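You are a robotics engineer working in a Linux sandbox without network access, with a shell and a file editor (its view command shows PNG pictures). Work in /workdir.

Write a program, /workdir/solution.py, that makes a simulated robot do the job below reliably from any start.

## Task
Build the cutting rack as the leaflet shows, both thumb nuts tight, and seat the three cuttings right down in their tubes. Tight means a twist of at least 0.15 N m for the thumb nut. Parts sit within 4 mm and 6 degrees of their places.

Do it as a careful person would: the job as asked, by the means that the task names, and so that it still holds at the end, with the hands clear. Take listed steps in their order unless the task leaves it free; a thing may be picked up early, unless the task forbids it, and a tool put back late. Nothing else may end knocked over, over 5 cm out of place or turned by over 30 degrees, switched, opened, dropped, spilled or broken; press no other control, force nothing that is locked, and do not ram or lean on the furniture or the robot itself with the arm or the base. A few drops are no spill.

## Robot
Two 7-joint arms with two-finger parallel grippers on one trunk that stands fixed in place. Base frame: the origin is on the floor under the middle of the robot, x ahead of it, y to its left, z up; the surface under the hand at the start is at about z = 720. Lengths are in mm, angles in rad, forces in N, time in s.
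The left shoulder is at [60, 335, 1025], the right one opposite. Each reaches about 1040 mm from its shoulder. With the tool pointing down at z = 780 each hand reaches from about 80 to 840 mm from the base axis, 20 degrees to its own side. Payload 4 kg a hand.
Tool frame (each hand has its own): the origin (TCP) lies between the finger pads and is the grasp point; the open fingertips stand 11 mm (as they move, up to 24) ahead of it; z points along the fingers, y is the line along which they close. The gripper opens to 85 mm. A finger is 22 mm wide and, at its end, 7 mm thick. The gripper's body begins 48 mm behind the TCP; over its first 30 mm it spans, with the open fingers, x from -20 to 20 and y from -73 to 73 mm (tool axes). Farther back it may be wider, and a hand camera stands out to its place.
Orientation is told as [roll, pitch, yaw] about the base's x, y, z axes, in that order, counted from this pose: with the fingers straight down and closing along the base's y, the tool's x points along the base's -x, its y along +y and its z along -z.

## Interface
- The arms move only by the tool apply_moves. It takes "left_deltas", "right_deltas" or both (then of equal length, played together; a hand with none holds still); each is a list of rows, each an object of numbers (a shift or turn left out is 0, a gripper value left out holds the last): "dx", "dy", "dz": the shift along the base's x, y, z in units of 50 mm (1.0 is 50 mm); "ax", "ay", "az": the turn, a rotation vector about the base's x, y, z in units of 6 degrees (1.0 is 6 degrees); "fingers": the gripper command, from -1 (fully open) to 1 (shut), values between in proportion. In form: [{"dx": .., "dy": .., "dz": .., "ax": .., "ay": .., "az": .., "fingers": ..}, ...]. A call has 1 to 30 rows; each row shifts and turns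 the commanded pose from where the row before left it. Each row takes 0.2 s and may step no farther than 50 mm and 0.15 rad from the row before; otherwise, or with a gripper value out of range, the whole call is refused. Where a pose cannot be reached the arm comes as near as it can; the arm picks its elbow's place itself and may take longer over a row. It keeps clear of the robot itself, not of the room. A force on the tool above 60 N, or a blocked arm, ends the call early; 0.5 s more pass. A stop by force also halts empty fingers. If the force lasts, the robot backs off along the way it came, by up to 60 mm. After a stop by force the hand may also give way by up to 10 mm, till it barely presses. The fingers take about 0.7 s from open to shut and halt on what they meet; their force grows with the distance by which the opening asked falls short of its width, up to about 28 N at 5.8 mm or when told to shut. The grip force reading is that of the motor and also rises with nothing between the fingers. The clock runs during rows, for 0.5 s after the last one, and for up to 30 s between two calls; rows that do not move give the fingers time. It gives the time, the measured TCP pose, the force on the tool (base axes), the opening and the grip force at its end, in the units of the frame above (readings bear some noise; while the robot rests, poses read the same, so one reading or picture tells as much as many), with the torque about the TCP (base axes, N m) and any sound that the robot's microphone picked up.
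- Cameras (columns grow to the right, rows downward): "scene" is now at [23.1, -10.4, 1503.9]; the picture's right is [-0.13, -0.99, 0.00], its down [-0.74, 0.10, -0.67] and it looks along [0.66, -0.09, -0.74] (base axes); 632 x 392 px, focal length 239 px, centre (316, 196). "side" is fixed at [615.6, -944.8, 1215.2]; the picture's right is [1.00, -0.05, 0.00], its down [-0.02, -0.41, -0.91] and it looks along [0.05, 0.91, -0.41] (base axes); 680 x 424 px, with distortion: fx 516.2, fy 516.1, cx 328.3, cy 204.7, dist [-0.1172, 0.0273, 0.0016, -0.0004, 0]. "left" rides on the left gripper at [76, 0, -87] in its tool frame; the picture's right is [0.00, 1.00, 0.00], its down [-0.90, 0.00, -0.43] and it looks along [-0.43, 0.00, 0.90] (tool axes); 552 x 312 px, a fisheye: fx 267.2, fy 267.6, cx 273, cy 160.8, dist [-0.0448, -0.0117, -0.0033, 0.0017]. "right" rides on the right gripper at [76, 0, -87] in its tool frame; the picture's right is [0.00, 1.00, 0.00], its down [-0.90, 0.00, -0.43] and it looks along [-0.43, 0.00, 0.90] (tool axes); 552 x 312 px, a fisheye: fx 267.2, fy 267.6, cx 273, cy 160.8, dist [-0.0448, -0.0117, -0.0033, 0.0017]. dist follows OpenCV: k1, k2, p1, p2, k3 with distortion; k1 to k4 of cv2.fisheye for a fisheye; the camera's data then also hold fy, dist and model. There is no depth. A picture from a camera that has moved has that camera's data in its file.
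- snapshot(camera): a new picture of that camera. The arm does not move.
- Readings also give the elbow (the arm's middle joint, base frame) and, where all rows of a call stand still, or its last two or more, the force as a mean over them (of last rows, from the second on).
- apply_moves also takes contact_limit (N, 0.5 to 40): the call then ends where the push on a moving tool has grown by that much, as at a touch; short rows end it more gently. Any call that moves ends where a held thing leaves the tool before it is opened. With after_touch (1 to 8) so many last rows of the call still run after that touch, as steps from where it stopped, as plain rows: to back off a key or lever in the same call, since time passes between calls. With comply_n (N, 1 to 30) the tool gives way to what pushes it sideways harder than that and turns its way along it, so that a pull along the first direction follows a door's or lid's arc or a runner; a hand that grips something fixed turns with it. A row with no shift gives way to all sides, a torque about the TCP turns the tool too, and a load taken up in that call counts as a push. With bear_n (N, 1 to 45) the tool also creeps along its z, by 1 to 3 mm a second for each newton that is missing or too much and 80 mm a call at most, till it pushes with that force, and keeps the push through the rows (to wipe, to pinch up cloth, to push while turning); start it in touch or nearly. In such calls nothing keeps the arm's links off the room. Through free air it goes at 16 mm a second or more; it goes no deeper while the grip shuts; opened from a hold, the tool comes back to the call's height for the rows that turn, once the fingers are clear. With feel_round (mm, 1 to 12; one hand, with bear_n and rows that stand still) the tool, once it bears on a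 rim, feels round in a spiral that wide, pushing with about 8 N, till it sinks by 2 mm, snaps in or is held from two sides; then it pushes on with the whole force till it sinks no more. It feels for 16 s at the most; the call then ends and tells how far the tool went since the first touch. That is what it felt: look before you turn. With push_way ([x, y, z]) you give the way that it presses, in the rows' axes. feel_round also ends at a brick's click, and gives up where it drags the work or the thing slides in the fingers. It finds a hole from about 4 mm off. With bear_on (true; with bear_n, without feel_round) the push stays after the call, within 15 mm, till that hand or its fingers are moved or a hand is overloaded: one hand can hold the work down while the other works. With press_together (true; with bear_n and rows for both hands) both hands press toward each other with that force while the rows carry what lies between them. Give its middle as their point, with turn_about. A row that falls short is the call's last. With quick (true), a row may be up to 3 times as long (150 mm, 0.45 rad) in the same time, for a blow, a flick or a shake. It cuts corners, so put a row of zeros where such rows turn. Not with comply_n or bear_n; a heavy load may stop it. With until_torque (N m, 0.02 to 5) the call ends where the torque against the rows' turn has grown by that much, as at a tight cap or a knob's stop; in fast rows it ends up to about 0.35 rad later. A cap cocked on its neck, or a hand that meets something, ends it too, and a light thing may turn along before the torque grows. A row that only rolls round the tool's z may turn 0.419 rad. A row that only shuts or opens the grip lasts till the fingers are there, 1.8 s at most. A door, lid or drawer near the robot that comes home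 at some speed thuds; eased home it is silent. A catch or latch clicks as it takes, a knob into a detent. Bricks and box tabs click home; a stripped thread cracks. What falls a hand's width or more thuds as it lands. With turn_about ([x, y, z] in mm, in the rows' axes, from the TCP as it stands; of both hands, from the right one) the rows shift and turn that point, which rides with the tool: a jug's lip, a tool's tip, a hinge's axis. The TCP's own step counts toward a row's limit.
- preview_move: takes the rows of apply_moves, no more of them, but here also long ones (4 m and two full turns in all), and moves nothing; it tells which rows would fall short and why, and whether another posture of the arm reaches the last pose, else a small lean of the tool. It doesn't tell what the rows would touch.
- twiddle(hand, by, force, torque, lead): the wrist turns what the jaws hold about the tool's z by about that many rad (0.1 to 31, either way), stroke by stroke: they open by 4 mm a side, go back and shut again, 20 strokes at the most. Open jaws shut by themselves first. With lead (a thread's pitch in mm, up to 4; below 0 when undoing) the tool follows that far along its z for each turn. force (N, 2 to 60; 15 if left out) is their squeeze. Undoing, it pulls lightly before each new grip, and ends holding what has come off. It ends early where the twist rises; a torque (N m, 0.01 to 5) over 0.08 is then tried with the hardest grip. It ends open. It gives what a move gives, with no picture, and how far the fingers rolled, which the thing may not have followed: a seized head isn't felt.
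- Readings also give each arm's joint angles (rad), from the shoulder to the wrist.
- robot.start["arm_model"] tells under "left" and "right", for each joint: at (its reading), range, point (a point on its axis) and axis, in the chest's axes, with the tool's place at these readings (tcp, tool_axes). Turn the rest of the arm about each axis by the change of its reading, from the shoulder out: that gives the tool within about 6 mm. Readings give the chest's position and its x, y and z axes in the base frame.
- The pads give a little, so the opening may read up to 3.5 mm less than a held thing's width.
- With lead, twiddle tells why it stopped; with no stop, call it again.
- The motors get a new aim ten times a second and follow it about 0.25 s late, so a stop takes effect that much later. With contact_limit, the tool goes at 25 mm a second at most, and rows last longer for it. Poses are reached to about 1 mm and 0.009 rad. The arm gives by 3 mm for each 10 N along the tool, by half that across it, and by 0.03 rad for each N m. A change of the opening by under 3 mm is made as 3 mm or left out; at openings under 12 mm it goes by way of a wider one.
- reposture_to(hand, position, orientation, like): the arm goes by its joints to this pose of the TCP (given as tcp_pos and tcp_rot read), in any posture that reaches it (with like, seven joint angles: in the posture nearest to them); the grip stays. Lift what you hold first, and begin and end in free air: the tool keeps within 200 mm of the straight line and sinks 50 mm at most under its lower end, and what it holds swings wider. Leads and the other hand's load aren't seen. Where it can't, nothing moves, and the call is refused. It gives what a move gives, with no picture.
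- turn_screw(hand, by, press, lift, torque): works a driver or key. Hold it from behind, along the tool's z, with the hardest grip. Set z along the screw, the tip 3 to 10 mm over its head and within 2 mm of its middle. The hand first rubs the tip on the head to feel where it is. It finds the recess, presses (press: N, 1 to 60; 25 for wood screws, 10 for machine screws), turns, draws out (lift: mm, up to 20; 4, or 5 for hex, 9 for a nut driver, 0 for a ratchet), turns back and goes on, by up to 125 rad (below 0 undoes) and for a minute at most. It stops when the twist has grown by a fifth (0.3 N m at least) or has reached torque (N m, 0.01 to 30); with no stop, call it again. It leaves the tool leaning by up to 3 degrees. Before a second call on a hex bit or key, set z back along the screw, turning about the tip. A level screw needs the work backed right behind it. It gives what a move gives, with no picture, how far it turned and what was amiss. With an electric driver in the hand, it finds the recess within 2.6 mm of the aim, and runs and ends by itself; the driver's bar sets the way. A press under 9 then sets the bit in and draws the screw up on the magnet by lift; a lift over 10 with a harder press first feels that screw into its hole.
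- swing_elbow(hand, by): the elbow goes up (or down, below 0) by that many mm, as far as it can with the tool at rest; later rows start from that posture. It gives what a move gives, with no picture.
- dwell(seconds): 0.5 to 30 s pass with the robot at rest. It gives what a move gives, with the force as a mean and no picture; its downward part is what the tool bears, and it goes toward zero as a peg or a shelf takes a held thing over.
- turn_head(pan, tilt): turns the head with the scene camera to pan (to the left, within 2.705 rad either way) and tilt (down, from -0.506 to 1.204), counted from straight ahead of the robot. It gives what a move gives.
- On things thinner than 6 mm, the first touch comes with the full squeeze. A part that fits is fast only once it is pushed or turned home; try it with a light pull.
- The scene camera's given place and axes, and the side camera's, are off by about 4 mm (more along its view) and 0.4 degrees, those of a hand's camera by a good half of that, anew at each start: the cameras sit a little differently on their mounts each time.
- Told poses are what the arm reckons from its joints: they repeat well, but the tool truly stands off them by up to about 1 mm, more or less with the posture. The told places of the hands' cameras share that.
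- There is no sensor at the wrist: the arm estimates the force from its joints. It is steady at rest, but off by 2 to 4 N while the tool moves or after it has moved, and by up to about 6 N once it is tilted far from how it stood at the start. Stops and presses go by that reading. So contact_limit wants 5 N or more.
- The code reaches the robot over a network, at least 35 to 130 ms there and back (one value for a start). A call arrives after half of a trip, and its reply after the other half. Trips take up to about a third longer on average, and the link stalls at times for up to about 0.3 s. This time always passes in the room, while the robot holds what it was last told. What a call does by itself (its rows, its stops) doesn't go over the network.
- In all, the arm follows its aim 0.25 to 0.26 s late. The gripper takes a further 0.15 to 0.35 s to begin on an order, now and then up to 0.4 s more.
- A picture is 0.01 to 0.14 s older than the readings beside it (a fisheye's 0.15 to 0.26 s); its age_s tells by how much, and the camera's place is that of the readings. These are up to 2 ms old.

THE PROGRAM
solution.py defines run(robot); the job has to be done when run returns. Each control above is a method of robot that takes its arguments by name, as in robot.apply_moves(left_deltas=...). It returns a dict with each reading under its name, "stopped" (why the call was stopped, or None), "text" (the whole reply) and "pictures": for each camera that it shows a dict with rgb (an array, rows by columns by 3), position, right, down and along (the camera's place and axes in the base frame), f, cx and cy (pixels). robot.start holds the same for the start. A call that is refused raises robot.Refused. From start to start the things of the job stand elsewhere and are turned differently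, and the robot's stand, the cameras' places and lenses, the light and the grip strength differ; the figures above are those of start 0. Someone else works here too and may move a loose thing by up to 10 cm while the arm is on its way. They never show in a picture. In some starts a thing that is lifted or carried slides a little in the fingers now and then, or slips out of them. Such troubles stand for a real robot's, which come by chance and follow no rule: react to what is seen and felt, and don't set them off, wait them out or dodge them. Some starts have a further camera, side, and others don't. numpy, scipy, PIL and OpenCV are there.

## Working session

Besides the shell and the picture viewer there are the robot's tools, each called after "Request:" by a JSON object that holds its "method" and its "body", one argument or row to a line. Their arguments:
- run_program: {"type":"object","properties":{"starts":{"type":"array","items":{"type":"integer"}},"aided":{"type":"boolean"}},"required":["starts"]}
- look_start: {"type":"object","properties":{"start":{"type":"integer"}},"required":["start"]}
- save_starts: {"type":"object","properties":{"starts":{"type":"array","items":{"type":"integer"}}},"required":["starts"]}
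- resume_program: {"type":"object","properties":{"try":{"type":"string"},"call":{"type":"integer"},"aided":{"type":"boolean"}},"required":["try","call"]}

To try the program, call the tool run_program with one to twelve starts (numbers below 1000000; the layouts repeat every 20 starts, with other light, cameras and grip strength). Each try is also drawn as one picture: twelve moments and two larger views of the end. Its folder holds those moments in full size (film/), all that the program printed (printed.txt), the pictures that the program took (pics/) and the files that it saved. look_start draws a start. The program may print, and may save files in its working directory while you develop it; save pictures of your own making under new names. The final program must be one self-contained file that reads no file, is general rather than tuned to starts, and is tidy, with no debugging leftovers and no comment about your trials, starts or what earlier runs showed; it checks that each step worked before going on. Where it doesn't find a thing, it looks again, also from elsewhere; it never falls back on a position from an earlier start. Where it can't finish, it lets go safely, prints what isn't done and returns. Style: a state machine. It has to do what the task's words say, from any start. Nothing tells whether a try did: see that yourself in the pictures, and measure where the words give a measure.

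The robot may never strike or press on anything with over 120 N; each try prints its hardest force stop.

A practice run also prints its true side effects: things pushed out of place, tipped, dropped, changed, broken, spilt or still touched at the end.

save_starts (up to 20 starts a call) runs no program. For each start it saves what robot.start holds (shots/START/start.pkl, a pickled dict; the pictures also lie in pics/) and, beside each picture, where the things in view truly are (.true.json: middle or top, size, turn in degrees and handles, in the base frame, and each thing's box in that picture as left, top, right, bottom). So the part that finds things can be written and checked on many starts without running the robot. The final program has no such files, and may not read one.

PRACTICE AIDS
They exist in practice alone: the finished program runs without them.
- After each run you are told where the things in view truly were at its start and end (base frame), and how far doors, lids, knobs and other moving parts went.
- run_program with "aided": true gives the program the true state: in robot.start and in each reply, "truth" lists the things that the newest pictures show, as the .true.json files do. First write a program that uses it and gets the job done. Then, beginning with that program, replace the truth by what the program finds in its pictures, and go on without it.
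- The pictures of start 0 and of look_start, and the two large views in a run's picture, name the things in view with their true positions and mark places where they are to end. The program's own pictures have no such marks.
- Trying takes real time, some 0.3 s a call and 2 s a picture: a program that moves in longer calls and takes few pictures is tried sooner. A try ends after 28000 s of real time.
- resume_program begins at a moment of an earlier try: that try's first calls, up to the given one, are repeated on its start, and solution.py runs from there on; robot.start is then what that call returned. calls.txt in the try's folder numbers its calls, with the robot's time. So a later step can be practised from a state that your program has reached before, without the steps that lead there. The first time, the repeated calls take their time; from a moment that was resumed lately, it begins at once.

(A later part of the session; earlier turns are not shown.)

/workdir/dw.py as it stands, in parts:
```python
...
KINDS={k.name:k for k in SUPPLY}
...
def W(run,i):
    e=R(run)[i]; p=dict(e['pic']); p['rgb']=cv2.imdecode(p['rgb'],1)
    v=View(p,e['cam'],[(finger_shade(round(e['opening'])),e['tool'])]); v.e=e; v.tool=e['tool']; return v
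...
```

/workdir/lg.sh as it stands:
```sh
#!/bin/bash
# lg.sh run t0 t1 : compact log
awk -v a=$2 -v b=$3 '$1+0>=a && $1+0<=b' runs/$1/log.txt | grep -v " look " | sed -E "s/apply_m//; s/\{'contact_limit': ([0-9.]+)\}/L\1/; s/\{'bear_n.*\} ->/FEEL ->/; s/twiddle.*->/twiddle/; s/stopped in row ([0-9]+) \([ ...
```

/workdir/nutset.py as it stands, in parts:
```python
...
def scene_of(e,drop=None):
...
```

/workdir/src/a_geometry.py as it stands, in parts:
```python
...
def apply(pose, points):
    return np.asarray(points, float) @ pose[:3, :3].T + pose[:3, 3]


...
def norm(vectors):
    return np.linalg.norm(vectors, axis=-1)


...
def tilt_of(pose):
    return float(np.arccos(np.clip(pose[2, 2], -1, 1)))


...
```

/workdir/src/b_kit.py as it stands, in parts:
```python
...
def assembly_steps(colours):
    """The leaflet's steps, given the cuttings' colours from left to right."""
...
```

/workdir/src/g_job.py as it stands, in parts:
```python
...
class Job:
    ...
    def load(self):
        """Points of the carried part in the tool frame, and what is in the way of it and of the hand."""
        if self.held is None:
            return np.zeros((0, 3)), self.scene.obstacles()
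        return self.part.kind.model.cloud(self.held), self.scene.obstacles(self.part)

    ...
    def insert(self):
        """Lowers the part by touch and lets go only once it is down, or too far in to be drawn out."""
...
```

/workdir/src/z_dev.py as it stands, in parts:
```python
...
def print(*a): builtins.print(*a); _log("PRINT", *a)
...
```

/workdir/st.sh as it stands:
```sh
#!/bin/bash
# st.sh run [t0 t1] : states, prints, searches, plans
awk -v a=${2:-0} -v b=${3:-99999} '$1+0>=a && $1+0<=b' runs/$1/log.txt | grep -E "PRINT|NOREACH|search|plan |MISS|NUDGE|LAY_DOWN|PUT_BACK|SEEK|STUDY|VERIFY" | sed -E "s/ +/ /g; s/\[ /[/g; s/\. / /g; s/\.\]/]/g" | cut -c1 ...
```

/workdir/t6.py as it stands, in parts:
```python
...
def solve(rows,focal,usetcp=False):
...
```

```bash
cd /workdir && ls runs | tail -30; W=220 ./st.sh 042_start111 | head -80
```

```text
035_start25
035_start26
035_start28
035_start32
036_start21
037_start21
038_start20
039_start20
040_start20
040_start21
040_start24
040_start25
040_start26
040_start28
041_start20
041_start25
041_start26
041_start28
042_start100
042_start101
042_start102
042_start103
042_start104
042_start105
042_start106
042_start107
042_start108
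042_start109
042_start110
042_start111
 29.4 search base 1 11.4s 0.67 [719 -75 742] t1 TRUE [718.0, -75.0, 742.0] err [0.6 0.1 0.1] yaw -90.0 tilt 0
 29.4 search upright 1 3.0s 0.65 [704 160 778] t0; 0.65 [704 235 777] t0; 0.22 [694 193 777] t1 TRUE [703.0, 160.0, 777.0] err [0.7 -0 0.5] yaw -90.0 tilt 0
 29.4 search rail 1 7.8s 0.77 [849 -75 749] t0; 0.08 [677 -96 749] t1 TRUE [848.0, -75.0, 749.0] err [0.5 -0 0.4] yaw -90.0 tilt 0
 29.4 search thumb nut 1 2.6s 0.73 [609 161 739] t0; 0.59 [609 237 738] t1; 0.19 [609 -401 739] t0; 0.13 [612 -335 739] t0 TRUE [608.0, 160.0, 739.0] err [0.6 0.6 0.1] yaw -90.0 tilt 0
 29.4 search tube 1 2.6s 0.45 [700 -432 777] t2; 0.42 [700 -361 778] t2; 0.38 [698 -295 778] t2; 0.20 [709 -401 778] t0 TRUE [698.0, -428.0, 778.0] err [2.3 -3.6 -0.7] yaw -90.0 tilt 0
 29.4 search green cutting 1 1.2s 0.56 [614 -363 781] t0; 0.22 [616 -397 781] t0 TRUE [612.0, -363.0, 779.0] err [1.7 -0.3 2 ] yaw -90.0 tilt 0
 29.4 search pink cutting 1 0.4s 0.56 [613 -433 781] t0 TRUE [613.0, -432.0, 775.0] err [0.4 -1.4 5.6] yaw -90.0 tilt 0
 29.4 search yellow cutting 1 0.7s 0.45 [613 -295 781] t0; 0.30 [614 -328 781] t0; 0.07 [608 234 781] t0 TRUE [615.0, -296.0, 780.0] err [-1.6 0.8 1 ] yaw -90.0 tilt 0
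 57.5 plan right 0.17 [697.1 160.1 794.4] [56 0 -83] [712 -164.9 800.9] [56 -0 -83] w 14 goal [718.7 -164.9 752.1] ruled out [0, 0]
 80.7 VERIFY right upright
 97.3 plan left 0.10 [698 235 795.1] [48 -1 -88] [713.3 15.1 801.5] [48 -0 -88] w 14 goal [718.9 15.1 752.1] ruled out [0, 0]
 112.3 MISS [0.7 8.6 -3.4] [1.6 0.5 0.5]
 113.3 MISS [-0.6 -8.9 4.3] [-1.9 -0.6 -0.1]
 113.3 PRINT left upright: the arm fell short
 114.7 MISS [1.8 -2.6 4.4] [-0.5 -0.5 -0.2]
 114.7 PUT_BACK left upright
 114.7 LAY_DOWN left upright
 117.8 PRINT left upright: the part slipped out of the fingers
 117.8 SEEK left upright
 136.1 search upright 4 17.7s 0.74 [750 174 745] t104; 0.03 [708 225 777] t2; 0.01 [726 19 761] t89 TRUE [750.0, 173.0, 746.0] err [0.4 0.5 -1 ] yaw 16.0 tilt 104
 136.1 STUDY left upright
 169.8 search upright 4 19.9s 0.69 [750 173 747] t105 TRUE [750.0, 173.0, 746.0] err [-0.2 -0.2 0.6] yaw 16.0 tilt 104
 169.8 NOREACH l [765.7 178.4 758.6] [611.8 -50.5 754.9] left hand would fall short: row 2, 3, 4 (row 2: joint 7 at its end (1 is at the shoulder); short by 22.0 mm and 0.105 rad; another posture of the arm reaches the l
 207.1 plan left 1.41 [765.7 178.4 758.6] [15 7 -99] [611.8 -50.5 754.9] [-29 -30 -91] w 50 goal [642.9 -18.4 739 ] ruled out [0, 1]
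 219.0 LAY_DOWN left upright
 231.3 plan left 3.29 [631.4 -30.5 752.2] [12 13 -98] [718.9 27.4 770.2] [-0 -99 -17] w 64 goal [718.9 15.1 752.1] ruled out [0, 1]
 268.3 MISS [-1.2 -33.1 -9 ] [0 0 0]
 268.3 PRINT left upright: stopped in row 3 (left hand): the arm was blocked; the commanded pose is now the measured one
 269.3 MISS [15.8 -194.5 -215.8] [7.9 9.1 -90.9]
 269.3 PRINT left upright: stopped in row 2 (left hand): the arm was blocked; the commanded pose is now the measured one
 270.3 MISS [15.5 -195.9 -204.8] [7.9 9.1 -91 ]
 270.3 PRINT left upright: stopped in row 2 (left hand): the arm was blocked; the commanded pose is now the measured one
 288.4 plan right 0.15 [710.6 14.6 800.7] [48 -1 -88] [713.3 15.1 801.5] [48 -0 -88] w 14 goal [718.9 15.1 752.1] ruled out [0, 4]
 310.3 MISS [-0.6 -0.1 -3.7] [0.1 0.5 0.1]
 310.3 VERIFY left upright
 310.3 plan right 2.14 [843.6 -78.4 765.2] [29 20 -94] [713.9 -78.2 831 ] [29 20 -94] w 42.5 goal [718.8 -74.9 810.1] ruled out [0, 0]
 334.6 MISS [-0.3 0.1 -3.4] [0 0 0]
 334.6 VERIFY rail
 334.6 plan right 0.33 [606.3 159.3 758.8] [13 7 -99] [716.4 -166.2 853.3] [13 7 -99] w 24 goal [718.7 -164.9 826.1] ruled out [0, 0]
 375.1 MISS [-1.4 -0.6 -6.2] [-0.4 0.5 1 ]
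 376.0 VERIFY right thumb nut
 832.8 PRINT right thumb nut: stands up to 0.25 N m
 840.9 plan left 0.46 [603.1 238.2 760 ] [29 -7 -95] [713.8 18.1 855.1] [26 -15 -96] w 24 goal [718.9 15.1 826.1] ruled out [0, 0]
 879.2 MISS [-2.9 0 -6.8] [0.4 0.7 0.9]
 880.1 VERIFY left thumb nut
1189.6 PRINT left thumb nut: stands up to 0.25 N m
1197.8 plan right 0.05 [690.5 -292.2 833.3] [46 13 -88] [712.2 -32.7 848.1] [42 24 -88] w 24 goal [718.9 -28.9 747.1] ruled out [0, 0]
1223.7 VERIFY left tube
1223.7 plan right 0.06 [690.3 -358.8 833.9] [48 0 -88] [712.2 -78.7 848.1] [42 24 -88] w 24 goal [718.8 -74.9 747.1] ruled out [0, 0]
1250.7 VERIFY middle tube
1250.7 plan right 0.07 [690.8 -428 832.8] [48 -0 -88] [712.1 -124.7 848.1] [42 24 -88] w 24 goal [718.7 -120.9 747.1] ruled out [0, 0]
1278.6 MISS [0.1 -0.6 -3.1] [0 0 0]
1278.6 VERIFY right tube
1291.3 plan right 1.35 [596.6 -368.5 792.3] [96 26 -0] [702.1 -33.3 852.1] [97 26 -0] w 25 goal [718.9 -28.9 839.1] ruled out [0, 0]
1320.9 MISS [-0.7 0.4 -3 ] [0.1 0.5 -0 ]
1320.9 VERIFY green cutting
1329.0 plan right 1.41 [596.1 -433 792.3] [100 -1 -0] [702.1 -79.3 852.1] [97 26 -0] w 25 goal [718.8 -74.9 839.1] ruled out [0, 0]
1336.5 MISS [9.8 5 21.2] [0 -0.1 -0.2]
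1336.5 PRINT pink cutting: the elbow sinks too low
1347.2 plan right 1.99 [596.7 -437.5 793.2] [97 25 -5] [702.1 -79.3 853 ] [97 26 -5] w 25 goal [718.8 -74.9 839.1] ruled out [1, 0]
1375.4 MISS [-0.8 0.3 -4 ] [0.1 0.5 0 ]
1375.4 VERIFY pink cutting
1383.0 plan right 1.33 [596.4 -290.2 792.5] [96 -28 -0] [702 -125.3 852.1] [97 26 -0] w 25 goal [718.7 -120.9 839.1] ruled out [0, 0]
1398.5 MISS [1.8 4.4 0.7] [0.5 -0 0.6]
1398.5 PRINT yellow cutting: the fingers shut at 33.6 mm
1405.1 plan right 1.47 [597.4 -285.9 793.7] [85 -52 -6] [702 -125.3 853 ] [97 26 -5] w 25 goal [718.7 -120.9 839.1] ruled out [1, 0]
1433.6 MISS [-0.8 -0.1 -3.6] [-0.1 0.1 0.5]
1433.6 VERIFY yellow cutting
1457.3 PRINT The rack is built, both nuts are tight and the cuttings are seated.
```

```bash
cd /workdir && W=220 ./lg.sh 042_start111 97 118; echo; W=260 ./lg.sh 042_start111 255 290
```

```text
 97.3 r repostu 0 {'position': [450.0, -390.0, 1000.0], 'orientation': [0.0, 0.0, -2.6]} -> [450. -390.1 999.6] f[0 0 -100] y-2.60 j[-0.8 0.4 -1. 1.7 0.3 1.2 0.3] e[160 -455 1414] w42.0 F [0.4, 0.2, -0.5] 
 97.3 plan left 0.10 [698. 235. 795.1] [48. -1. -88.] [713.3 15.1 801.5] [48. -0. -88.] w 14 goal [718.9 15.1 752.1] ruled out [0, 0]
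 97.3 APPROACH left upright
 99.3 l 1 -> [450.4 389.8 999.6] f[0 0 -100] y2.60 j[-0.8 0.4 -1. 1.7 0.4 1.2 0.3] e[161 456 1413] w42.3 F [-1.8, 0.4, -0.7] 
 103.1 l 16 -> [676.1 234.6 835. ] f[48 -1 -88] y3.13 j[0. 0.7 -0.2 1.7 0.9 0.3 -1. ] e[337 325 1341] w42.3 F [-1.0, -2.2, -1.0] 
 103.1 fit upright 0.75 [703. 236.5 744.7] moved [-0.7 1.7 -1. ] [1.3 -0.2 0.3] tilt 1.1 TRUE [703.0, 235.0, 777.0] err [-0.1 0.9 -0.8] yaw -90.0 tilt 0
 103.1 fit upright 0.74 [703.1 236.4 744.7] moved [-0.7 1.5 -1. ] [1.2 -0.3 0.3] tilt 1.0 TRUE [703.0, 235.0, 777.0] err [-0.1 0.9 -0.8] yaw -90.0 tilt 0
 103.1 PICK left upright
 104.2 l 2 -> [680.2 237.2 824.5] f[48 0 -88] y-3.13 j[0.1 0.7 -0.2 1.7 0.9 0.3 -1. ] e[344 318 1335] w42.3 F [-1.4, 0.6, -1.1] 
 107.4 l 13 L7.0 -> [696.8 235.6 794.9] f[47 0 -88] y-3.13 j[0.1 0.8 -0.2 1.7 0.9 0.3 -1. ] e[368 312 1311] w42.3 F [-0.7, 1.1, -0.1] 
 109.1 l 1 -> [696.8 235.9 795. ] f[47 0 -88] y3.14 j[0.1 0.8 -0.2 1.7 0.9 0.3 -1. ] e[368 314 1311] w14.1 F [-1.1, 1.5, -0.5] 
 109.1 ALIGN left upright
 112.3 l 13 -> [714. 23.7 834.1] f[47 3 -88] y-3.14 j[0.4 0.9 -0.3 1.2 0.8 0.7 -1.1] e[371 194 1274] w16.8 F [-1.4, 8.9, 0.3] 
 112.3 MISS [0.7 8.6 -3.4] [1.6 0.5 0.5]
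 113.3 l 2 -> [712.7 6.2 841.8] f[49 -3 -87] y-3.14 j[0.4 0.9 -0.3 1.2 0.8 0.7 -1.1] e[367 197 1280] w14.1 F [-2.1, -0.7, 2.7] 
 113.3 MISS [-0.6 -8.9 4.3] [-1.9 -0.6 -0.1]
 113.3 PRINT left upright: the arm fell short
 113.3 ALIGN left upright
 114.7 l 4 -> [705.1 12.5 841.9] f[49 -1 -87] y3.14 j[0.4 0.9 -0.3 1.3 0.8 0.7 -1.1] e[362 195 1285] w14.4 F [0.5, -2.7, 4.3] 
 114.7 MISS [1.8 -2.6 4.4] [-0.5 -0.5 -0.2]
 114.7 fit upright 0.46 [712.5 11.2 793.1] moved [1.3 -0.9 0.5] [-1.1 -0.6 -1.3] tilt 1.9 TRUE [714.0, 10.0, 798.0] err [-2.1 2.1 26.6] yaw -91.0 tilt 5
 114.7 fit upright 0.41 [701.2 11.2 787.7] moved [-10. -0.8 -4.9] [-0.4 11.4 -0.9] tilt 10.9 TRUE [714.0, 10.0, 798.0] err [-6.9 1.7 20.6] yaw -91.0 tilt 5
 114.7 fit rack 0.78 [718.7 -75.9 751.9] moved [-0.1 -1. -0.2] [0.1 0.1 -0.2] tilt 0.2 
 114.7 PUT_BACK left upright
 114.7 LAY_DOWN left upright
 117.8 l 12 -> [694.4 237.8 827.7] f[46 3 -89] y-3.13 j[0. 0.8 -0.3 1.6 0.8 0.4 -0.9] e[353 322 1327] w0.0 F [-1.8, -0.6, -0.5] STOP11: the held thing left the tool; the commanded pose is now the measured one
 117.8 PRINT left upright: the part slipped out of the fingers
 117.8 SEEK left upright

 265.9 l 2 FEEL -> [716.6 26.6 768.2] f[-2 -97 -26] y1.56 j[-0.3 1.8 -1.5 0.7 0.3 1.1 1.7] e[447 458 921] w63.9 F [-3.0, 1.4, 0.4] STOP2: it sank and bears again, or is held from two sides; the commanded pose is now the measured one WENT: [-1.6, 0.0, -5.2]
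 265.9 fit upright 0.85 [716.3 14. 751.4] moved [0. -1.2 2.2] [-6.4 -0.3 1.2] tilt 0.7 TRUE [717.0, 16.0, 784.0] err [-0.7 -1.6 -1.1] yaw 90.0 tilt 0
 265.9 fit upright 0.85 [716.3 13.9 751.4] moved [0. -1.2 2.2] [-6.5 -0.3 1.2] tilt 0.8 TRUE [717.0, 16.0, 784.0] err [-0.7 -1.6 -1.1] yaw 90.0 tilt 0
 267.3 l 1 -> [716.7 26.7 768.2] f[-2 -97 -26] y1.56 j[-0.3 1.8 -1.5 0.7 0.3 1.1 1.7] e[447 458 921] w85.2 F [-2.6, 1.7, -0.3] 
 268.3 l 5 -> [716.5 37. 770.9] f[-2 -97 -26] y1.56 j[-0.3 1.8 -1.5 0.7 0.3 1.1 1.7] e[445 465 923] w85.2 F [-3.1, 0.8, -1.2] STOP3: the arm was blocked; the commanded pose is now the measured one
 268.3 MISS [-1.2 -33.1 -9. ] [0. 0. 0.]
 268.3 PRINT left upright: STOP3: the arm was blocked; the commanded pose is now the measured one
 268.3 PLAN_MOVE left upright
 269.3 l 5 -> [715.8 35.5 784.2] f[-2 -97 -26] y1.56 j[-0.3 1.8 -1.5 0.7 0.3 1.1 1.7] e[446 469 930] w85.2 F [-3.2, 0.1, -2.4] STOP2: the arm was blocked; the commanded pose is now the measured one
 269.3 MISS [15.8 -194.5 -215.8] [7.9 9.1 -90.9]
 269.3 PRINT left upright: STOP2: the arm was blocked; the commanded pose is now the measured one
 269.3 PLAN_MOVE left upright
 270.3 l 5 -> [715.5 34.1 795.2] f[-2 -97 -26] y1.56 j[-0.3 1.8 -1.5 0.8 0.3 1.1 1.7] e[447 471 937] w85.2 F [-1.9, 0.9, -0.6] STOP2: the arm was blocked; the commanded pose is now the measured one
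 270.3 MISS [15.5 -195.9 -204.8] [7.9 9.1 -91. ]
 270.3 PRINT left upright: STOP2: the arm was blocked; the commanded pose is now the measured one
 270.3 PLAN_MOVE left upright
 271.9 l 5 -> [712.3 64.7 826.5] f[16 -89 -42] y1.81 j[-0.5 1.6 -1.3 1.2 0.3 0.7 1.4] e[426 537 1025] w85.2 F [-3.1, 0.1, -2.4] 
 273.6 l 5 -> [709.6 102.1 866.3] f[42 -73 -54] y2.11 j[-0.5 1.2 -1.1 1.6 0.3 0.2 1. ] e[394 543 1167] w85.2 F [0.3, -0.1, 0.0] 
 275.4 l 5 -> [707.2 139. 905.9] f[67 -51 -54] y2.42 j[-0.4 0.9 -0.8 1.9 0.1 -0.3 0.8] e[356 479 1284] w85.2 F [-1.8, 0.3, -0.2] 
 277.0 l 5 -> [702.6 176.8 945.2] f[87 -28 -41] y2.72 j[-0.3 0.8 -0.7 2.1 -0.2 -0.7 0.7] e[339 428 1324] w85.2 F [0.2, 0.4, -1.9] 
 278.5 l 5 -> [699.9 213.8 985.5] f[98 -8 -18] y3.02 j[-0.2 0.8 -0.7 2.2 -0.3 -1.3 0.6] e[363 402 1308] w85.2 F [-1.9, -0.5, -1.7] 
 279.9 l 4 -> [699.1 228.7 1001.4] f[100 0 -7] y-3.14 j[-0.2 0.9 -0.7 2.2 -0.3 -1.5 0.5] e[380 394 1290] w85.2 F [0.4, -1.2, -1.3] 
 288.4 l repostu 0 {'position': [450.0, 390.0, 1000.0], 'orientation': [0.0, 0.0, 2.6]} -> [450.3 390.5 1000.2] f[0 0 -100] y2.60 j[-0.8 0.4 -1. 1.7 0.4 1.2 0.3] e[161 457 1413] w85.2 F [-2.6, -2.0, -0.6] 
 288.4 plan right 0.15 [710.6 14.6 800.7] [48. -1. -88.] [713.3 15.1 801.5] [48. -0. -88.] w 14 goal [718.9 15.1 752.1] ruled out [0, 4]
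 288.4 APPROACH left upright
 289.9 r 1 -> [449.9 -390.4 1000.2] f[0 0 -100] y-2.60 j[-0.9 0.5 -1.1 1.7 0.4 1.3 0.3] e[163 -480 1405] w42.0 F [0.1, 0.8, -1.2] 
```

```bash
cd /workdir && ls runs/042_start111 runs/042_start111/film; sed -n 1,30p runs/042_start111/printed.txt; grep -n -i "blocked" runs/042_start111/calls.txt | head; ls start0/pics
```

```text
runs/042_start111:
calls.txt
film
film.png
log.txt
pics
printed.txt
solution.py
views.pkl

runs/042_start111/film:
00_0s.png
01_54s.png
02_79s.png
03_122s.png
04_207s.png
05_266s.png
06_418s.png
07_574s.png
08_789s.png
09_1142s.png
10_1266s.png
11_1457s.png
left upright: the arm fell short
left upright: the part slipped out of the fingers
left upright: stopped in row 3 (left hand): the arm was blocked; the commanded pose is now the measured one
left upright: stopped in row 2 (left hand): the arm was blocked; the commanded pose is now the measured one
left upright: stopped in row 2 (left hand): the arm was blocked; the commanded pose is now the measured one
right thumb nut: stands up to 0.25 N m
left thumb nut: stands up to 0.25 N m
pink cutting: the elbow sinks too low
yellow cutting: the fingers shut at 33.6 mm
The rack is built, both nuts are tight and the cuttings are seated.
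000_left.json
000_left.png
000_right.json
000_right.png
000_scene.json
000_scene.png
000_side.json
000_side.png
```

View /workdir/start0/pics/000_side.png

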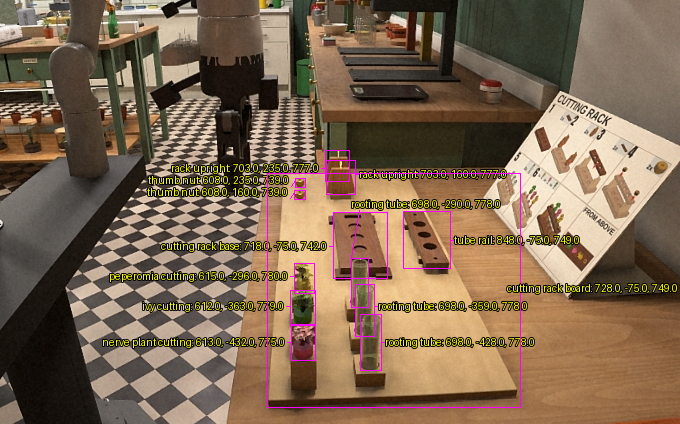

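View /workdir/runs/042_start111/film/05_266s.png

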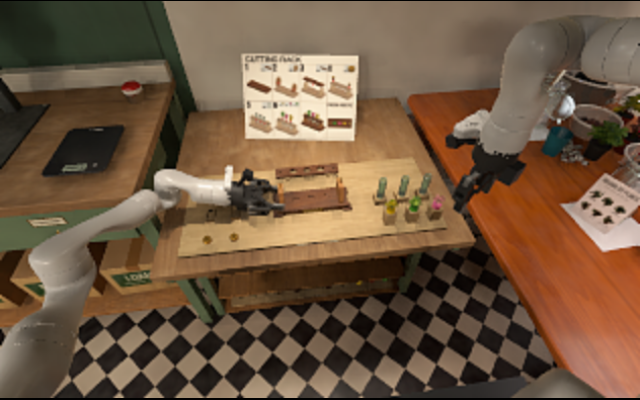

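View /workdir/start0/pics/000_scene.png

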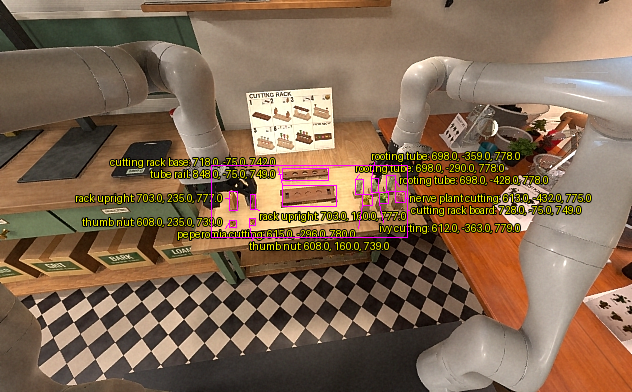

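```bash
cd /workdir && ls shots | tr '\n' ' '; cat > /tmp/fs.py <<'E'
import pickle, numpy as np, cv2, os
ims=[]
for s in sorted(os.listdir('shots'), key=int)[:20]:
    d=pickle.load(open(f'shots/{s}/start.pkl','rb'))
    im=cv2.resize(np.asarray(d['pictures']['scene']['rgb'])[..., ::-1],(316,196),interpolation=cv2.INTER_AREA).copy()
    cv2.putText(im,s,(4,16),0,0.5,(0,255,255),1); ims.append(im)
while len(ims)%4: ims.append(ims[0]*0)
cv2.imwrite('/tmp/fs.png',np.vstack([np.hstack(ims[i:i+4]) for i in range(0,len(ims),4)]))
E
python3 /tmp/fs.py
```

```text
0 1 10 11 12 13 14 15 16 17 18 19 2 3 4 5 6 7 8 9 
```

View /tmp/fs.png

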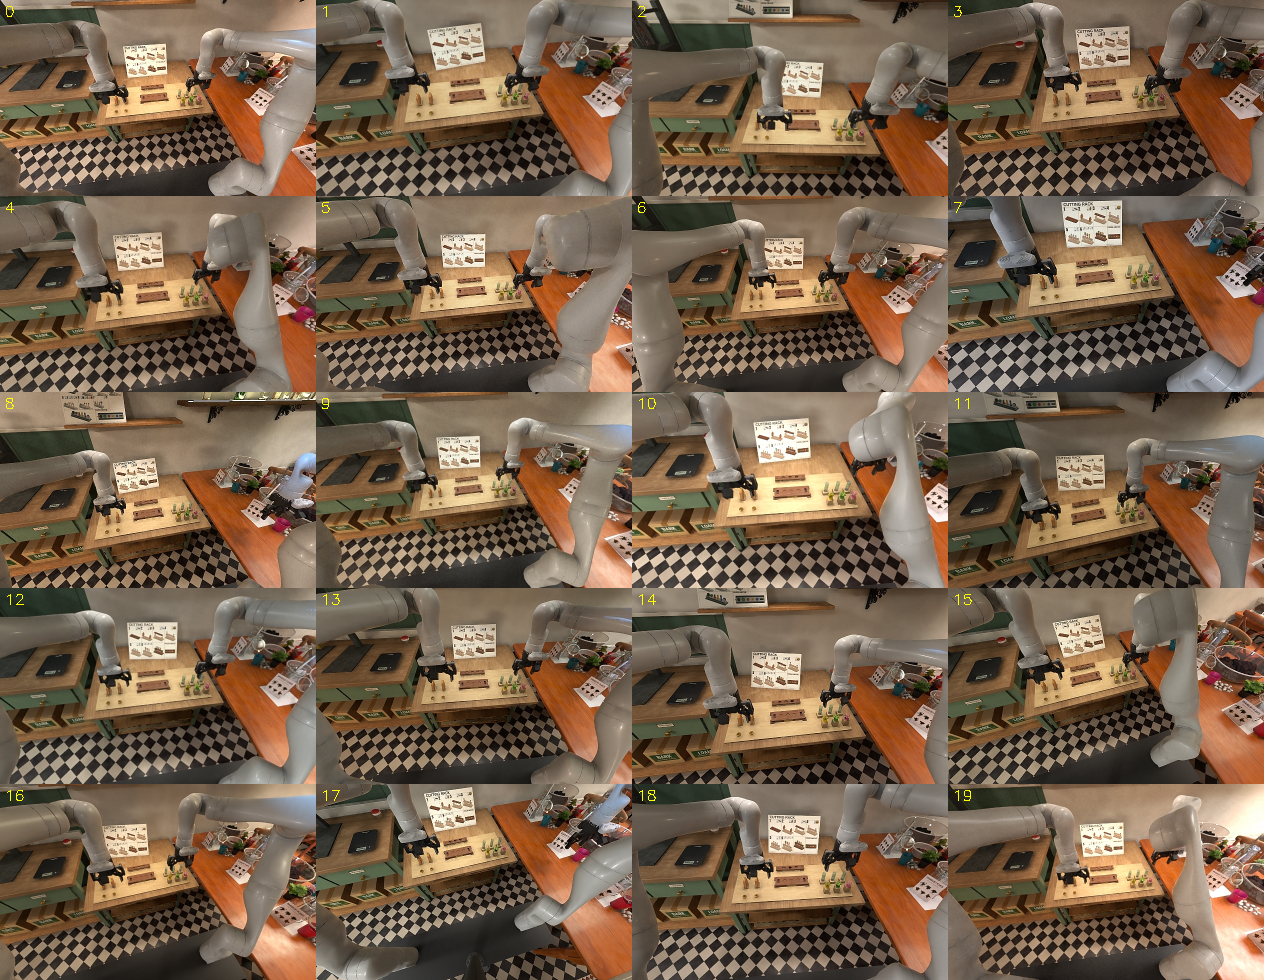

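```bash
cd /workdir && cat > /tmp/fs2.py <<'E'
import pickle, numpy as np, cv2, os
d=pickle.load(open('shots/0/start.pkl','rb'))
a=np.asarray(d['pictures']['scene']['rgb'])[..., ::-1][110:260,100:260]
b=np.asarray(d['pictures']['side']['rgb'])[..., ::-1][60:210,280:440]
d7=pickle.load(open('shots/19/start.pkl','rb'))
c=np.asarray(d7['pictures']['scene']['rgb'])[..., ::-1][110:260,100:260]
cv2.imwrite('/tmp/fs.png',np.hstack([cv2.resize(x,None,fx=3,fy=3,interpolation=cv2.INTER_CUBIC) for x in (a,b,c)]))
print({k:(v if k!='rgb' else 0) for k,v in d['pictures']['side'].items()})
E
python3 /tmp/fs2.py
```

```text
{'position': array([ 615.6, -944.8, 1215.2]), 'right': array([ 0.9985, -0.0544,  0.    ]), 'down': array([-0.0224, -0.4119, -0.9109]), 'along': array([ 0.0495,  0.9096, -0.4125]), 'f': 516.2, 'cx': 328.3, 'cy': 204.7, 'fy': 516.1, 'dist': array([-0.1172,  0.0273,  0.0016, -0.0004,  0.    ]), 'model': 'radial', 'age_s': 0.098, 'rgb': 0}
```

View /tmp/fs.png

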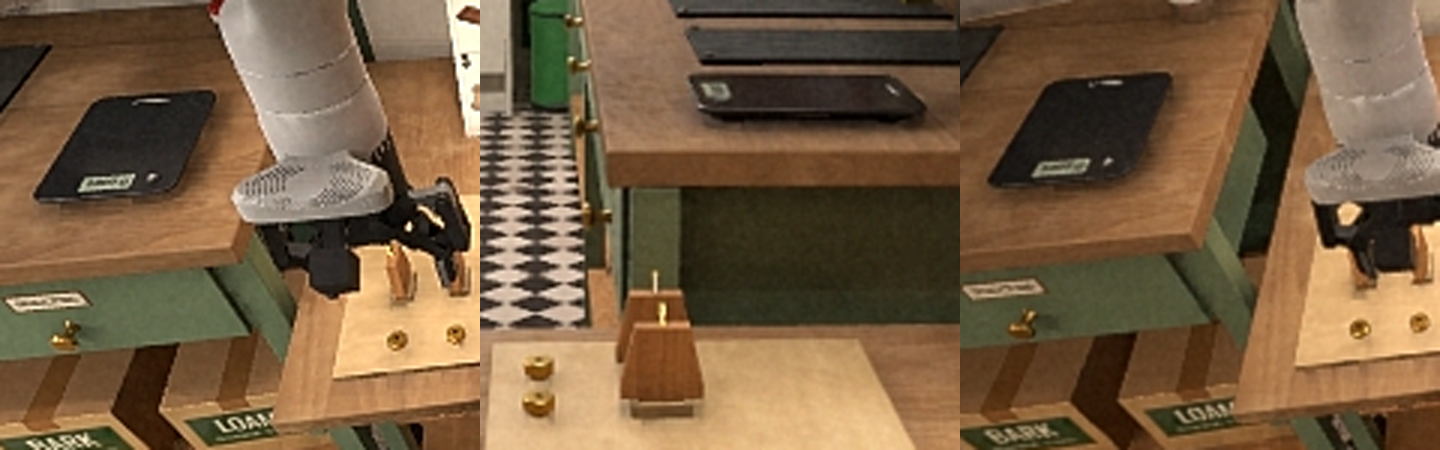

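```bash
cd /workdir && cat > /tmp/fs3.py <<'E'
import pickle, numpy as np, cv2, os
def ray(p,u,v):
    K=np.array([[p['f'],0,p['cx']],[0,p.get('fy',p['f']),p['cy']],[0,0,1]])
    x=cv2.undistortPoints(np.array([[[u,v]]],float),K,np.array(p.get('dist',np.zeros(5)))).ravel()
    d=x[0]*np.array(p['right'])+x[1]*np.array(p['down'])+np.array(p['along']); return np.array(p['position']),d/np.linalg.norm(d)
d=pickle.load(open('shots/0/start.pkl','rb'))['pictures']; d7=pickle.load(open('shots/19/start.pkl','rb'))['pictures']
R=[ray(d['side'],280+(607-480)/3-.33,60+152/3-.33), ray(d7['scene'],100+(1200-960)/3-.33,110+233/3-.33), ray(d['scene'],100+236/3-.33,110+243/3-.33)]
A=sum(np.eye(3)-np.outer(v,v) for o,v in R); b=sum((np.eye(3)-np.outer(v,v))@o for o,v in R); P=np.linalg.solve(A,b); print(P,[np.linalg.norm(np.cross(P-o,v)).round(1) for o,v in R])
o,v=ray(d['side'],545,112); print(o+v*(P[2]-o[2])/v[2])
o,v=ray(d7['scene'],100,110+262/3); print(o+v*(P[2]-o[2])/v[2])
o,v=ray(d7['scene'],100+(1275-960)/3,110); print(o+v*(P[2]-o[2])/v[2])
E
python3 /tmp/fs3.py
```

```text
[671.29934282 394.08154598 881.89718052] [np.float64(0.6), np.float64(7.9), np.float64(7.9)]
[1275.66141037  367.97267939  881.89718052]
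[657.63810444 640.51348618 881.89718052]
[1200.10744033  385.81156008  881.89718052]
```

```bash
cd /workdir && cp -r src old/src_042 && cat /tmp/rk.py; echo ------; cat /tmp/tp3.py; echo ------; cat dw.py; echo -----; cat hook_drop.py
```

```text
import sys,time; sys.path.insert(0,'/workdir')
from nutset import *
import dv
steps=assembly_steps(['green','pink','yellow']); names=[s.name for s in steps]
_s=dv.G['search']; last={}
def spy(kind,*a,**k):
    f=_s(kind,*a,**k); last['f']=f; return f
dv.G['search']=spy
for run in sys.argv[1:]:
    r=R(run); i=0; done=0
    while i<len(r) and done<3:
        if r[i]['tag']=='seek':
            j=i
            while j<len(r) and r[j]['tag']=='seek' and j<i+4: j+=1
            vs=[W(run,k) for k in range(i,j)]; s=scene_of(r[i]); n=names.index(r[i]['step'])
            t=time.time(); rack=rack_after(steps[:n]); old=s.base
            f=s.find_rack(vs,rack); sc=[round(float(x[0]),2) for x in last['f'][:2]]
            here=locate(rack.model,old,vs,FIXED)[1]; there=locate(rack.model,f,vs,FIXED)[1] if f is not None else 0
            print(run,i,len(vs),r[i]['step'],sc,None if f is None else (f-old)[:3,3],f"here {here:.2f} there {there:.2f} {time.time()-t:.0f}s",flush=True)
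            i=j; done+=1
        else: i+=1
------
import sys; sys.path.insert(0,'/tmp')
from tp2 import *
for run in ('040_start28','040_start21'):
  r=R(run); seen=set()
  steps={s.name:s for s in assembly_steps(['green','pink','yellow'])}
  for i,e in enumerate(r):
    if e['tag']=='approach' and e['step'] not in seen:
        seen.add(e['step']); s=scene_of(e); st=steps[e['step']]; g=e['fits'][0][1]
        part=min((p for p in s.parts if p.kind is st.kind),key=lambda p:norm((p.pose-g)[:3,3]))
        print(e['step'],show(plan_transfer(hands,st.kind,st.kind.holds,part.pose,s.base@shift(*st.seat)@shift(z=6*(st.kind is NUT)),s.obstacles(part))))
------
"""offline helpers for harness runs"""
from dv import *
KINDS={k.name:k for k in SUPPLY}
_r={}
def R(run):
    if run not in _r:
        if len(_r)>3: _r.clear()
        _r[run]=pickle.load(open(f'/workdir/runs/{run}/views.pkl','rb'))
    return _r[run]
def W(run,i):
    e=R(run)[i]; p=dict(e['pic']); p['rgb']=cv2.imdecode(p['rgb'],1)
    v=View(p,e['cam'],[(finger_shade(round(e['opening'])),e['tool'])]); v.e=e; v.tool=e['tool']; return v
def sheet(run,ids,name,cols=3,s=.75,gamma=.75):
    ims=[]
    for i in ids:
        v=W(run,i); im=(255*(v.rgb/255.)**gamma).astype(np.uint8)
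        ims.append(label(cv2.resize(im,None,fx=s,fy=s,interpolation=cv2.INTER_AREA),f"{i} {v.e['tag']} {v.e['step']}"))
    save(f'/workdir/v/{name}.png',grid(ims,cols))
-----


def dev_hook(job, robot, WHICH=None):
    rng = np.random.default_rng(int(abs(robot.start['left_tcp_pos'][0] * 10) + abs(robot.start['right_tcp_pos'][1] * 1000)))
    dropped = set()
    travel, recover = Job.travel, Job.recover
    def travel2(self, goal):
        if self.held is not None and self.step not in dropped and _S['tag'] == 'align':
            dropped.add(self.step)
            if rng.random() < {"upright": 0.4, "rail": 0.4, "thumb nut": 0.7, "tube": 0.7}.get(self.part.kind.name, 0.7):
                path = route(self.hand, goal, self.part.kind.model.cloud(self.held), self.scene.obstacles(self.part))
                rows = rows_through([self.hand.pose, *path], 40)
                rows = rows[:min(len(rows), rng.integers(6, 15))]
                width = self.hand.opening
                self.hand.call("apply_moves", **{self.hand.name + "_deltas": rows})
                self.hand.set_fingers(min(85, width + 9))
                self.hand.call("dwell", seconds=1)
                self.hand.set_fingers(0)
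                raise Setback("dropped by the harness")
        return travel(self, goal)
    def fasten(self):
        self.tight.add(self.step)
        return self.choose
    def recover2(self, state, setback):
        nxt = recover(self, state, setback)
        if self.setbacks[self.step] >= 8 and self.step and self.step.kind not in (UPRIGHT, RAIL) and self.held is None and state != self.retire:
            print("HARNESS SKIPS", self.step.name)
            self.seated.pop(self.step, None)
            self.steps = [s for s in self.steps if s is not self.step and not (self.step.kind is TUBE and s.kind in CUTTINGS.values() and s.seat[1] == self.step.seat[1])]
            if self.part in self.scene.parts: self.scene.parts.remove(self.part)
            return self.choose
        return nxt
    Job.travel, Job.fasten, Job.recover = travel2, fasten, recover2
```

```bash
cd /workdir && cat /tmp/tp2.py; echo -----; cat nutset.py; echo ----; cat dv.py | head -40; cat > /tmp/insp.py <<'E'
import sys,time; sys.path.insert(0,'/workdir')
from nutset import *
steps=assembly_steps(['green','pink','yellow'])
for n in range(100,112):
    run=f'042_start{n}'; r=R(run); ids=[i for i,e in enumerate(r) if e['tag']=='inspect'][:2]
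    if len(ids)<2: print(run,'no insp'); continue
    vs=[W(run,i) for i in ids]; s=scene_of(r[ids[0]])
    out=[]
    for name,g,p,sup,spr in r[ids[0]]['fits']:
        if name in('rack','rail','upright','thumb nut'):
            k=KINDS.get(name); c=k.model.centre if k else np.zeros(3)
            out.append(f"{name[:4]} {sup:.2f} {np.round(apply(p,c)-apply(g,c),1)} t{np.degrees(tilt_of(p)):.1f}".replace('[ ','[').replace('  ',' '))
    print(run[-3:],' | '.join(out[:1]+out[1:11:2][:3]+out[6:7]))
E
python3 /tmp/insp.py
```

```text
import sys,time; sys.path.insert(0,'/workdir')
from nutset import *
class Rb:
    start=pickle.load(open('/workdir/shots/0/start.pkl','rb'))
hands=[Hand(Rb,'right'),Hand(Rb,'left')]
def show(p): return None if p is None else f"{p.hand.name} cost {p.cost:.2f} w{p.grasp.width} pick {p.pick[:3,3].round()} f{(p.pick[:3,2]*100).round()} place {p.place[:3,3].round()} f{(p.place[:3,2]*100).round()}"
def plan(s,kind,pose,seat):
    obs=s.obstacles(); t=time.time(); spot=s.free_spots(None)
    p=plan_transfer(hands,kind,kind.holds,pose,seat,obs); print('   direct',show(p),f'{time.time()-t:.1f}s')
    p=plan_laying(hands,kind,pose,spot,seat,obs); print('   laying',np.array(spot)[:,:2].ravel(),show(p),f'{time.time()-t:.1f}s')
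    n=plan_nudge(hands,kind,pose,spot[0],obs); print('   nudge',n and (n[0].name,n[1][:3,3].round(),n[1][:3,2].round(2),n[2].round()),f'{time.time()-t:.1f}s')
if __name__=='__main__':
  for run,ids,k,seat in (('025_start11',(11,12,13),'upright',(0,90,0)),('025_start6',(11,12,13),'upright',(0,90,0)),('025_start5',(11,12,13),'upright',(0,90,0)),('025_start3',(21,22,23),'rail',(0,0,58))):
    vs=[W(run,i) for i in ids]; e=vs[0].e; s=scene_of(e); kind=KINDS[k]; t=time.time()
    pose=s.find_fallen(kind,vs,np.array([720,50,740.]),np.inf,[],.15)
    print(run,f'{time.time()-t:.0f}s',cmp(e,kind,pose)); plan(s,kind,pose,s.base@shift(*seat))
  e=R('025_start7')[46]; s=scene_of(e)
  for rest in NUT.rests+NUT.props:
    print('nut',np.degrees(tilt_of(rest))); plan(s,NUT,shift(680,100,732)@turn(1.0*Z)@rest,s.base@shift(0,90,74))
  e=R('025_start2')[34]; s=scene_of(e); [setattr(p,'pose',None) for p in s.parts if p.kind is TUBE]
  for T in (shift(650,-120,732)@turn(.3*Z),shift(665.5,-120,732)@turn(np.pi/2*Z),shift(800,-280,732)@turn(2*Z)):
    print('tube',T[:3,3]); plan(s,TUBE,T@turn(np.pi*Z)@TUBE.rests[0] if T[0,3]==650 else T@TUBE.rests[0],s.base@shift(0,46,-5))
  for a in (0,1.5,3):
    print('cutting',a); plan(s,CUTTINGS['pink'],shift(610,-120,732)@turn(a*Z)@CUTTINGS['pink'].rests[0],s.base@shift(0,46,87))
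-----
from dw import *
ALL=['024_start0','024_start1']+[f'025_start{k}' for k in range(2,12)]
KEY={"upright": "upright", "rail": "rail", "thumb nut": "nut", "tube": "rooting", "green cutting": "ivy", "pink cutting": "nerve", "yellow cutting": "peper"}
def tru(e,n,g):
    c=apply(g,KINDS[n].model.centre); ts=[t for t in e['truth'] if KEY[n] in t['name']]
    return min(ts,key=lambda t:norm(np.array(t['centre'])-c)) if ts else None
def first_aligns(name,runs=ALL):
    for run in runs:
        r=R(run)
        for i,e in enumerate(r):
            if e['tag']=='align' and r[i-1]['tag']=='approach' and e['fits'] and name in e['fits'][0][0]: yield run,i
def scene_of(e,drop=None):
    "Scene as the log entry knew it"
    s=Scene(); s.base=e['base']; s.fixtures=[(BASE.holder,e['holders'][0]),(BASE.model,e['holders'][1])]
    for T in e['holders'][2:]:
        y,x=T[1,3],T[0,3]
        k=RAIL if x>800 else UPRIGHT if y>60 else TUBE if x>660 else CUTTINGS['green']
        s.fixtures.append((k.holder,T))
    s.parts=[Part(KINDS[n]) for n,T in e['parts']]
    for p,(n,T) in zip(s.parts,e['parts']): p.pose=T
    return s
def cmp(e,kind,pose):
    t=tru(e,kind.name,pose); c=apply(pose,kind.model.centre)
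    return f"c{np.round(c).astype(int)} t{np.degrees(tilt_of(pose)):3.0f}" + (f" | err {np.round(c-t['centre'],1)} true t{t['tilt']}" if t else " | no truth")
----
"""offline helpers"""
import pickle,glob,sys,os
import numpy as np, cv2
from cam import save,grid
G={}
for f in sorted(glob.glob('/workdir/src/[a-y]*.py')): exec(compile(open(f).read(),f,'exec'),G)
globals().update({k:v for k,v in G.items() if not k.startswith('__')})
np.set_printoptions(precision=2,suppress=True,linewidth=170)
RUNS=[f'runs/016_start{k}' for k in(1,2,3,4)]+[f'runs/017_start{k}' for k in(7,8,10,11,12,13,14,15)]
_c={}
def L(run):
    if run not in _c:
        _c.clear(); _c[run]={e['tag']:e for e in pickle.load(open(f'/workdir/{run}/log.pkl','rb'))}
    return _c[run]
def campose(p):
    T=np.eye(4); T[:3,:3]=Rotation.from_matrix(np.c_[p['right'],p['down'],p['along']]).as_matrix(); T[:3,3]=p['position']; return T
def tcp(e):
    h=e['cam']; T=np.eye(4); T[:3,:3]=Rotation.from_euler('xyz',e['st'][h+'_tcp_rot']).as_matrix(); T=T@DOWN; T[:3,3]=e['st'][h+'_tcp_pos']; return T
def overlay(view,items,s=3,crop=None,pad=15,gamma=.75,blockers=()):
    E=[Edges(m,T,view,blockers) for m,T in items]
    U=np.concatenate([e.pixels for e in E])
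    H,W=view.rgb.shape[:2]
    if crop is None:
        if len(U)==0: crop=(0,0,W,H)
        else: crop=(max(0,int(U[:,0].min()-pad)),max(0,int(U[:,1].min()-pad)),min(W,int(U[:,0].max()+pad)),min(H,int(U[:,1].max()+pad)))
    x0,y0,x1,y1=crop
    if s>20: s=s/max(x1-x0,y1-y0)
    im=(255*(view.rgb[y0:y1,x0:x1]/255.)**gamma).astype(np.uint8)
    im=cv2.resize(im,None,fx=s,fy=s,interpolation=cv2.INTER_CUBIC)
    for k,e in enumerate(E):
        for u in e.pixels: cv2.circle(im,(int(((u[0]-x0+.5)*s-.5)*16),int(((u[1]-y0+.5)*s-.5)*16)),14,[(0,255,0),(0,255,255),(255,0,255),(0,80,255)][k%4],-1,cv2.LINE_AA,4)
    return im
def label(im,t):
    im=im.copy(); cv2.putText(im,t,(3,14),0,.5,(0,0,0),3); cv2.putText(im,t,(3,14),0,.5,(255,255,255),1); return im
def vec(A,B):
    "B relative to A in A's axes: mm, degrees"
    D=inverse(A)@B; return np.r_[D[:3,3],np.degrees(Rotation.from_matrix(D[:3,:3]).as_rotvec())]
def ortho(view,T,x0,x1,y0,y1,s):
    "plane z=0 of T; columns along y, rows along x"
    xs=np.arange(x0,x1,1/s); ys=np.arange(y0,y1,1/s)
100 rack 0.69 [-3. -0.6 1.2] t2.0 | upri 0.74 [-0.7 0.3 1.1] t3.9 | upri 0.79 [0.6 0.2 0.8] t3.7 | rail 0.82 [-0.7 -0.4 1.1] t3.7 | rail 0.82 [-0.8 -0.4 1.1] t3.7
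101 rack 0.83 [-0.1 0.3 0.1] t0.2 | upri 0.89 [-0.3 0.4 0.6] t0.2 | upri 0.87 [-0.  0.2 0.3] t0.8 | rail 0.85 [0. -0.6 0. ] t0.3 | rail 0.85 [0. -0.6 0. ] t0.3
102 rack 0.82 [-0.2 0.7 0.4] t0.1 | upri 0.84 [-0.6 0.7 0.9] t0.4 | upri 0.85 [0.1 -0.2 0.2] t0.7 | rail 0.84 [0. -0.4 0.2] t0.7 | rail 0.84 [0. -0.4 0.2] t0.7
103 rack 0.80 [-0.5 -0. -0.3] t0.5 | upri 0.80 [-0.4 1.  0.3] t0.6 | upri 0.76 [-0.1 -0.4 -0.3] t0.6 | rail 0.81 [-0.6 -0.1 0.6] t0.6 | rail 0.81 [-0.6 -0.2 0.6] t0.6
104 rack 0.83 [-0.5 -0.1 0.6] t0.1 | upri 0.82 [-0.8 0.7 1.1] t0.6 | upri 0.87 [-0.5 -0.3 0.8] t0.2 | rail 0.85 [-0. -0.3 0.1] t0.3 | rail 0.85 [-0. -0.3 0.1] t0.3
105 rack 0.79 [-1.3 0.2 0.7] t0.4 | upri 0.83 [-0.7 0.9 0.9] t0.2 | upri 0.82 [0.3 -0.3 -0.4] t0.7 | rail 0.82 [-0.4 -0.2 0.5] t0.4 | rail 0.82 [-0.4 -0.2 0.5] t0.4
106 rack 0.36 [0.6 -0.1 -0.7] t0.2 | upri 0.26 [-2.4 -3. -1.4] t1.0 | upri 0.17 [-1.3 2.3 0.1] t0.5 | rail 0.24 [-0.3 0. -1.2] t2.1 | rail 0.25 [0.1 -1. -2. ] t2.9
107 rack 0.84 [0.2 0.4 0.5] t0.3 | upri 0.85 [-0.5 0.5 0.9] t0.4 | upri 0.83 [-0.8 -0.5 1.4] t0.9 | rail 0.86 [-0.2 -0.2 0.3] t0.5 | rail 0.85 [-0.2 -0.2 0.3] t0.5
108 rack 0.82 [0.3 0.2 0.5] t0.2 | upri 0.83 [-0.5 0.7 0.4] t0.6 | upri 0.85 [-0.2 0.  0.4] t0.4 | rail 0.83 [-0.1 -0.3 0.2] t0.5 | rail 0.83 [-0.1 -0.3 0.2] t0.5
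109 rack 0.79 [-0.3 0.4 -0.1] t0.2 | upri 0.78 [-0.4 0.4 0.7] t0.4 | upri 0.81 [-0.2 -0.2 0.7] t0.6 | rail 0.78 [0.1 -0. -0.1] t0.3 | rail 0.78 [0.1 -0. -0.1] t0.3
110 rack 0.81 [-0.1 -0.8 0. ] t0.2 | upri 0.85 [-0.6 1.2 0.9] t0.3 | upri 0.86 [0. -0.2 0.4] t0.8 | rail 0.84 [-0.1 -0.5 0.2] t0.5 | rail 0.84 [-0.1 -0.5 0.2] t0.5
111 rack 0.80 [-0.8 0.6 0.5] t0.2 | upri 0.83 [-0.5 0.3 0.7] t0.4 | upri 0.86 [-0.1 0.3 0.4] t0.9 | rail 0.83 [0.2 -0.9 -0.2] t0.5 | rail 0.83 [0.2 -0.9 -0.2] t0.5
```

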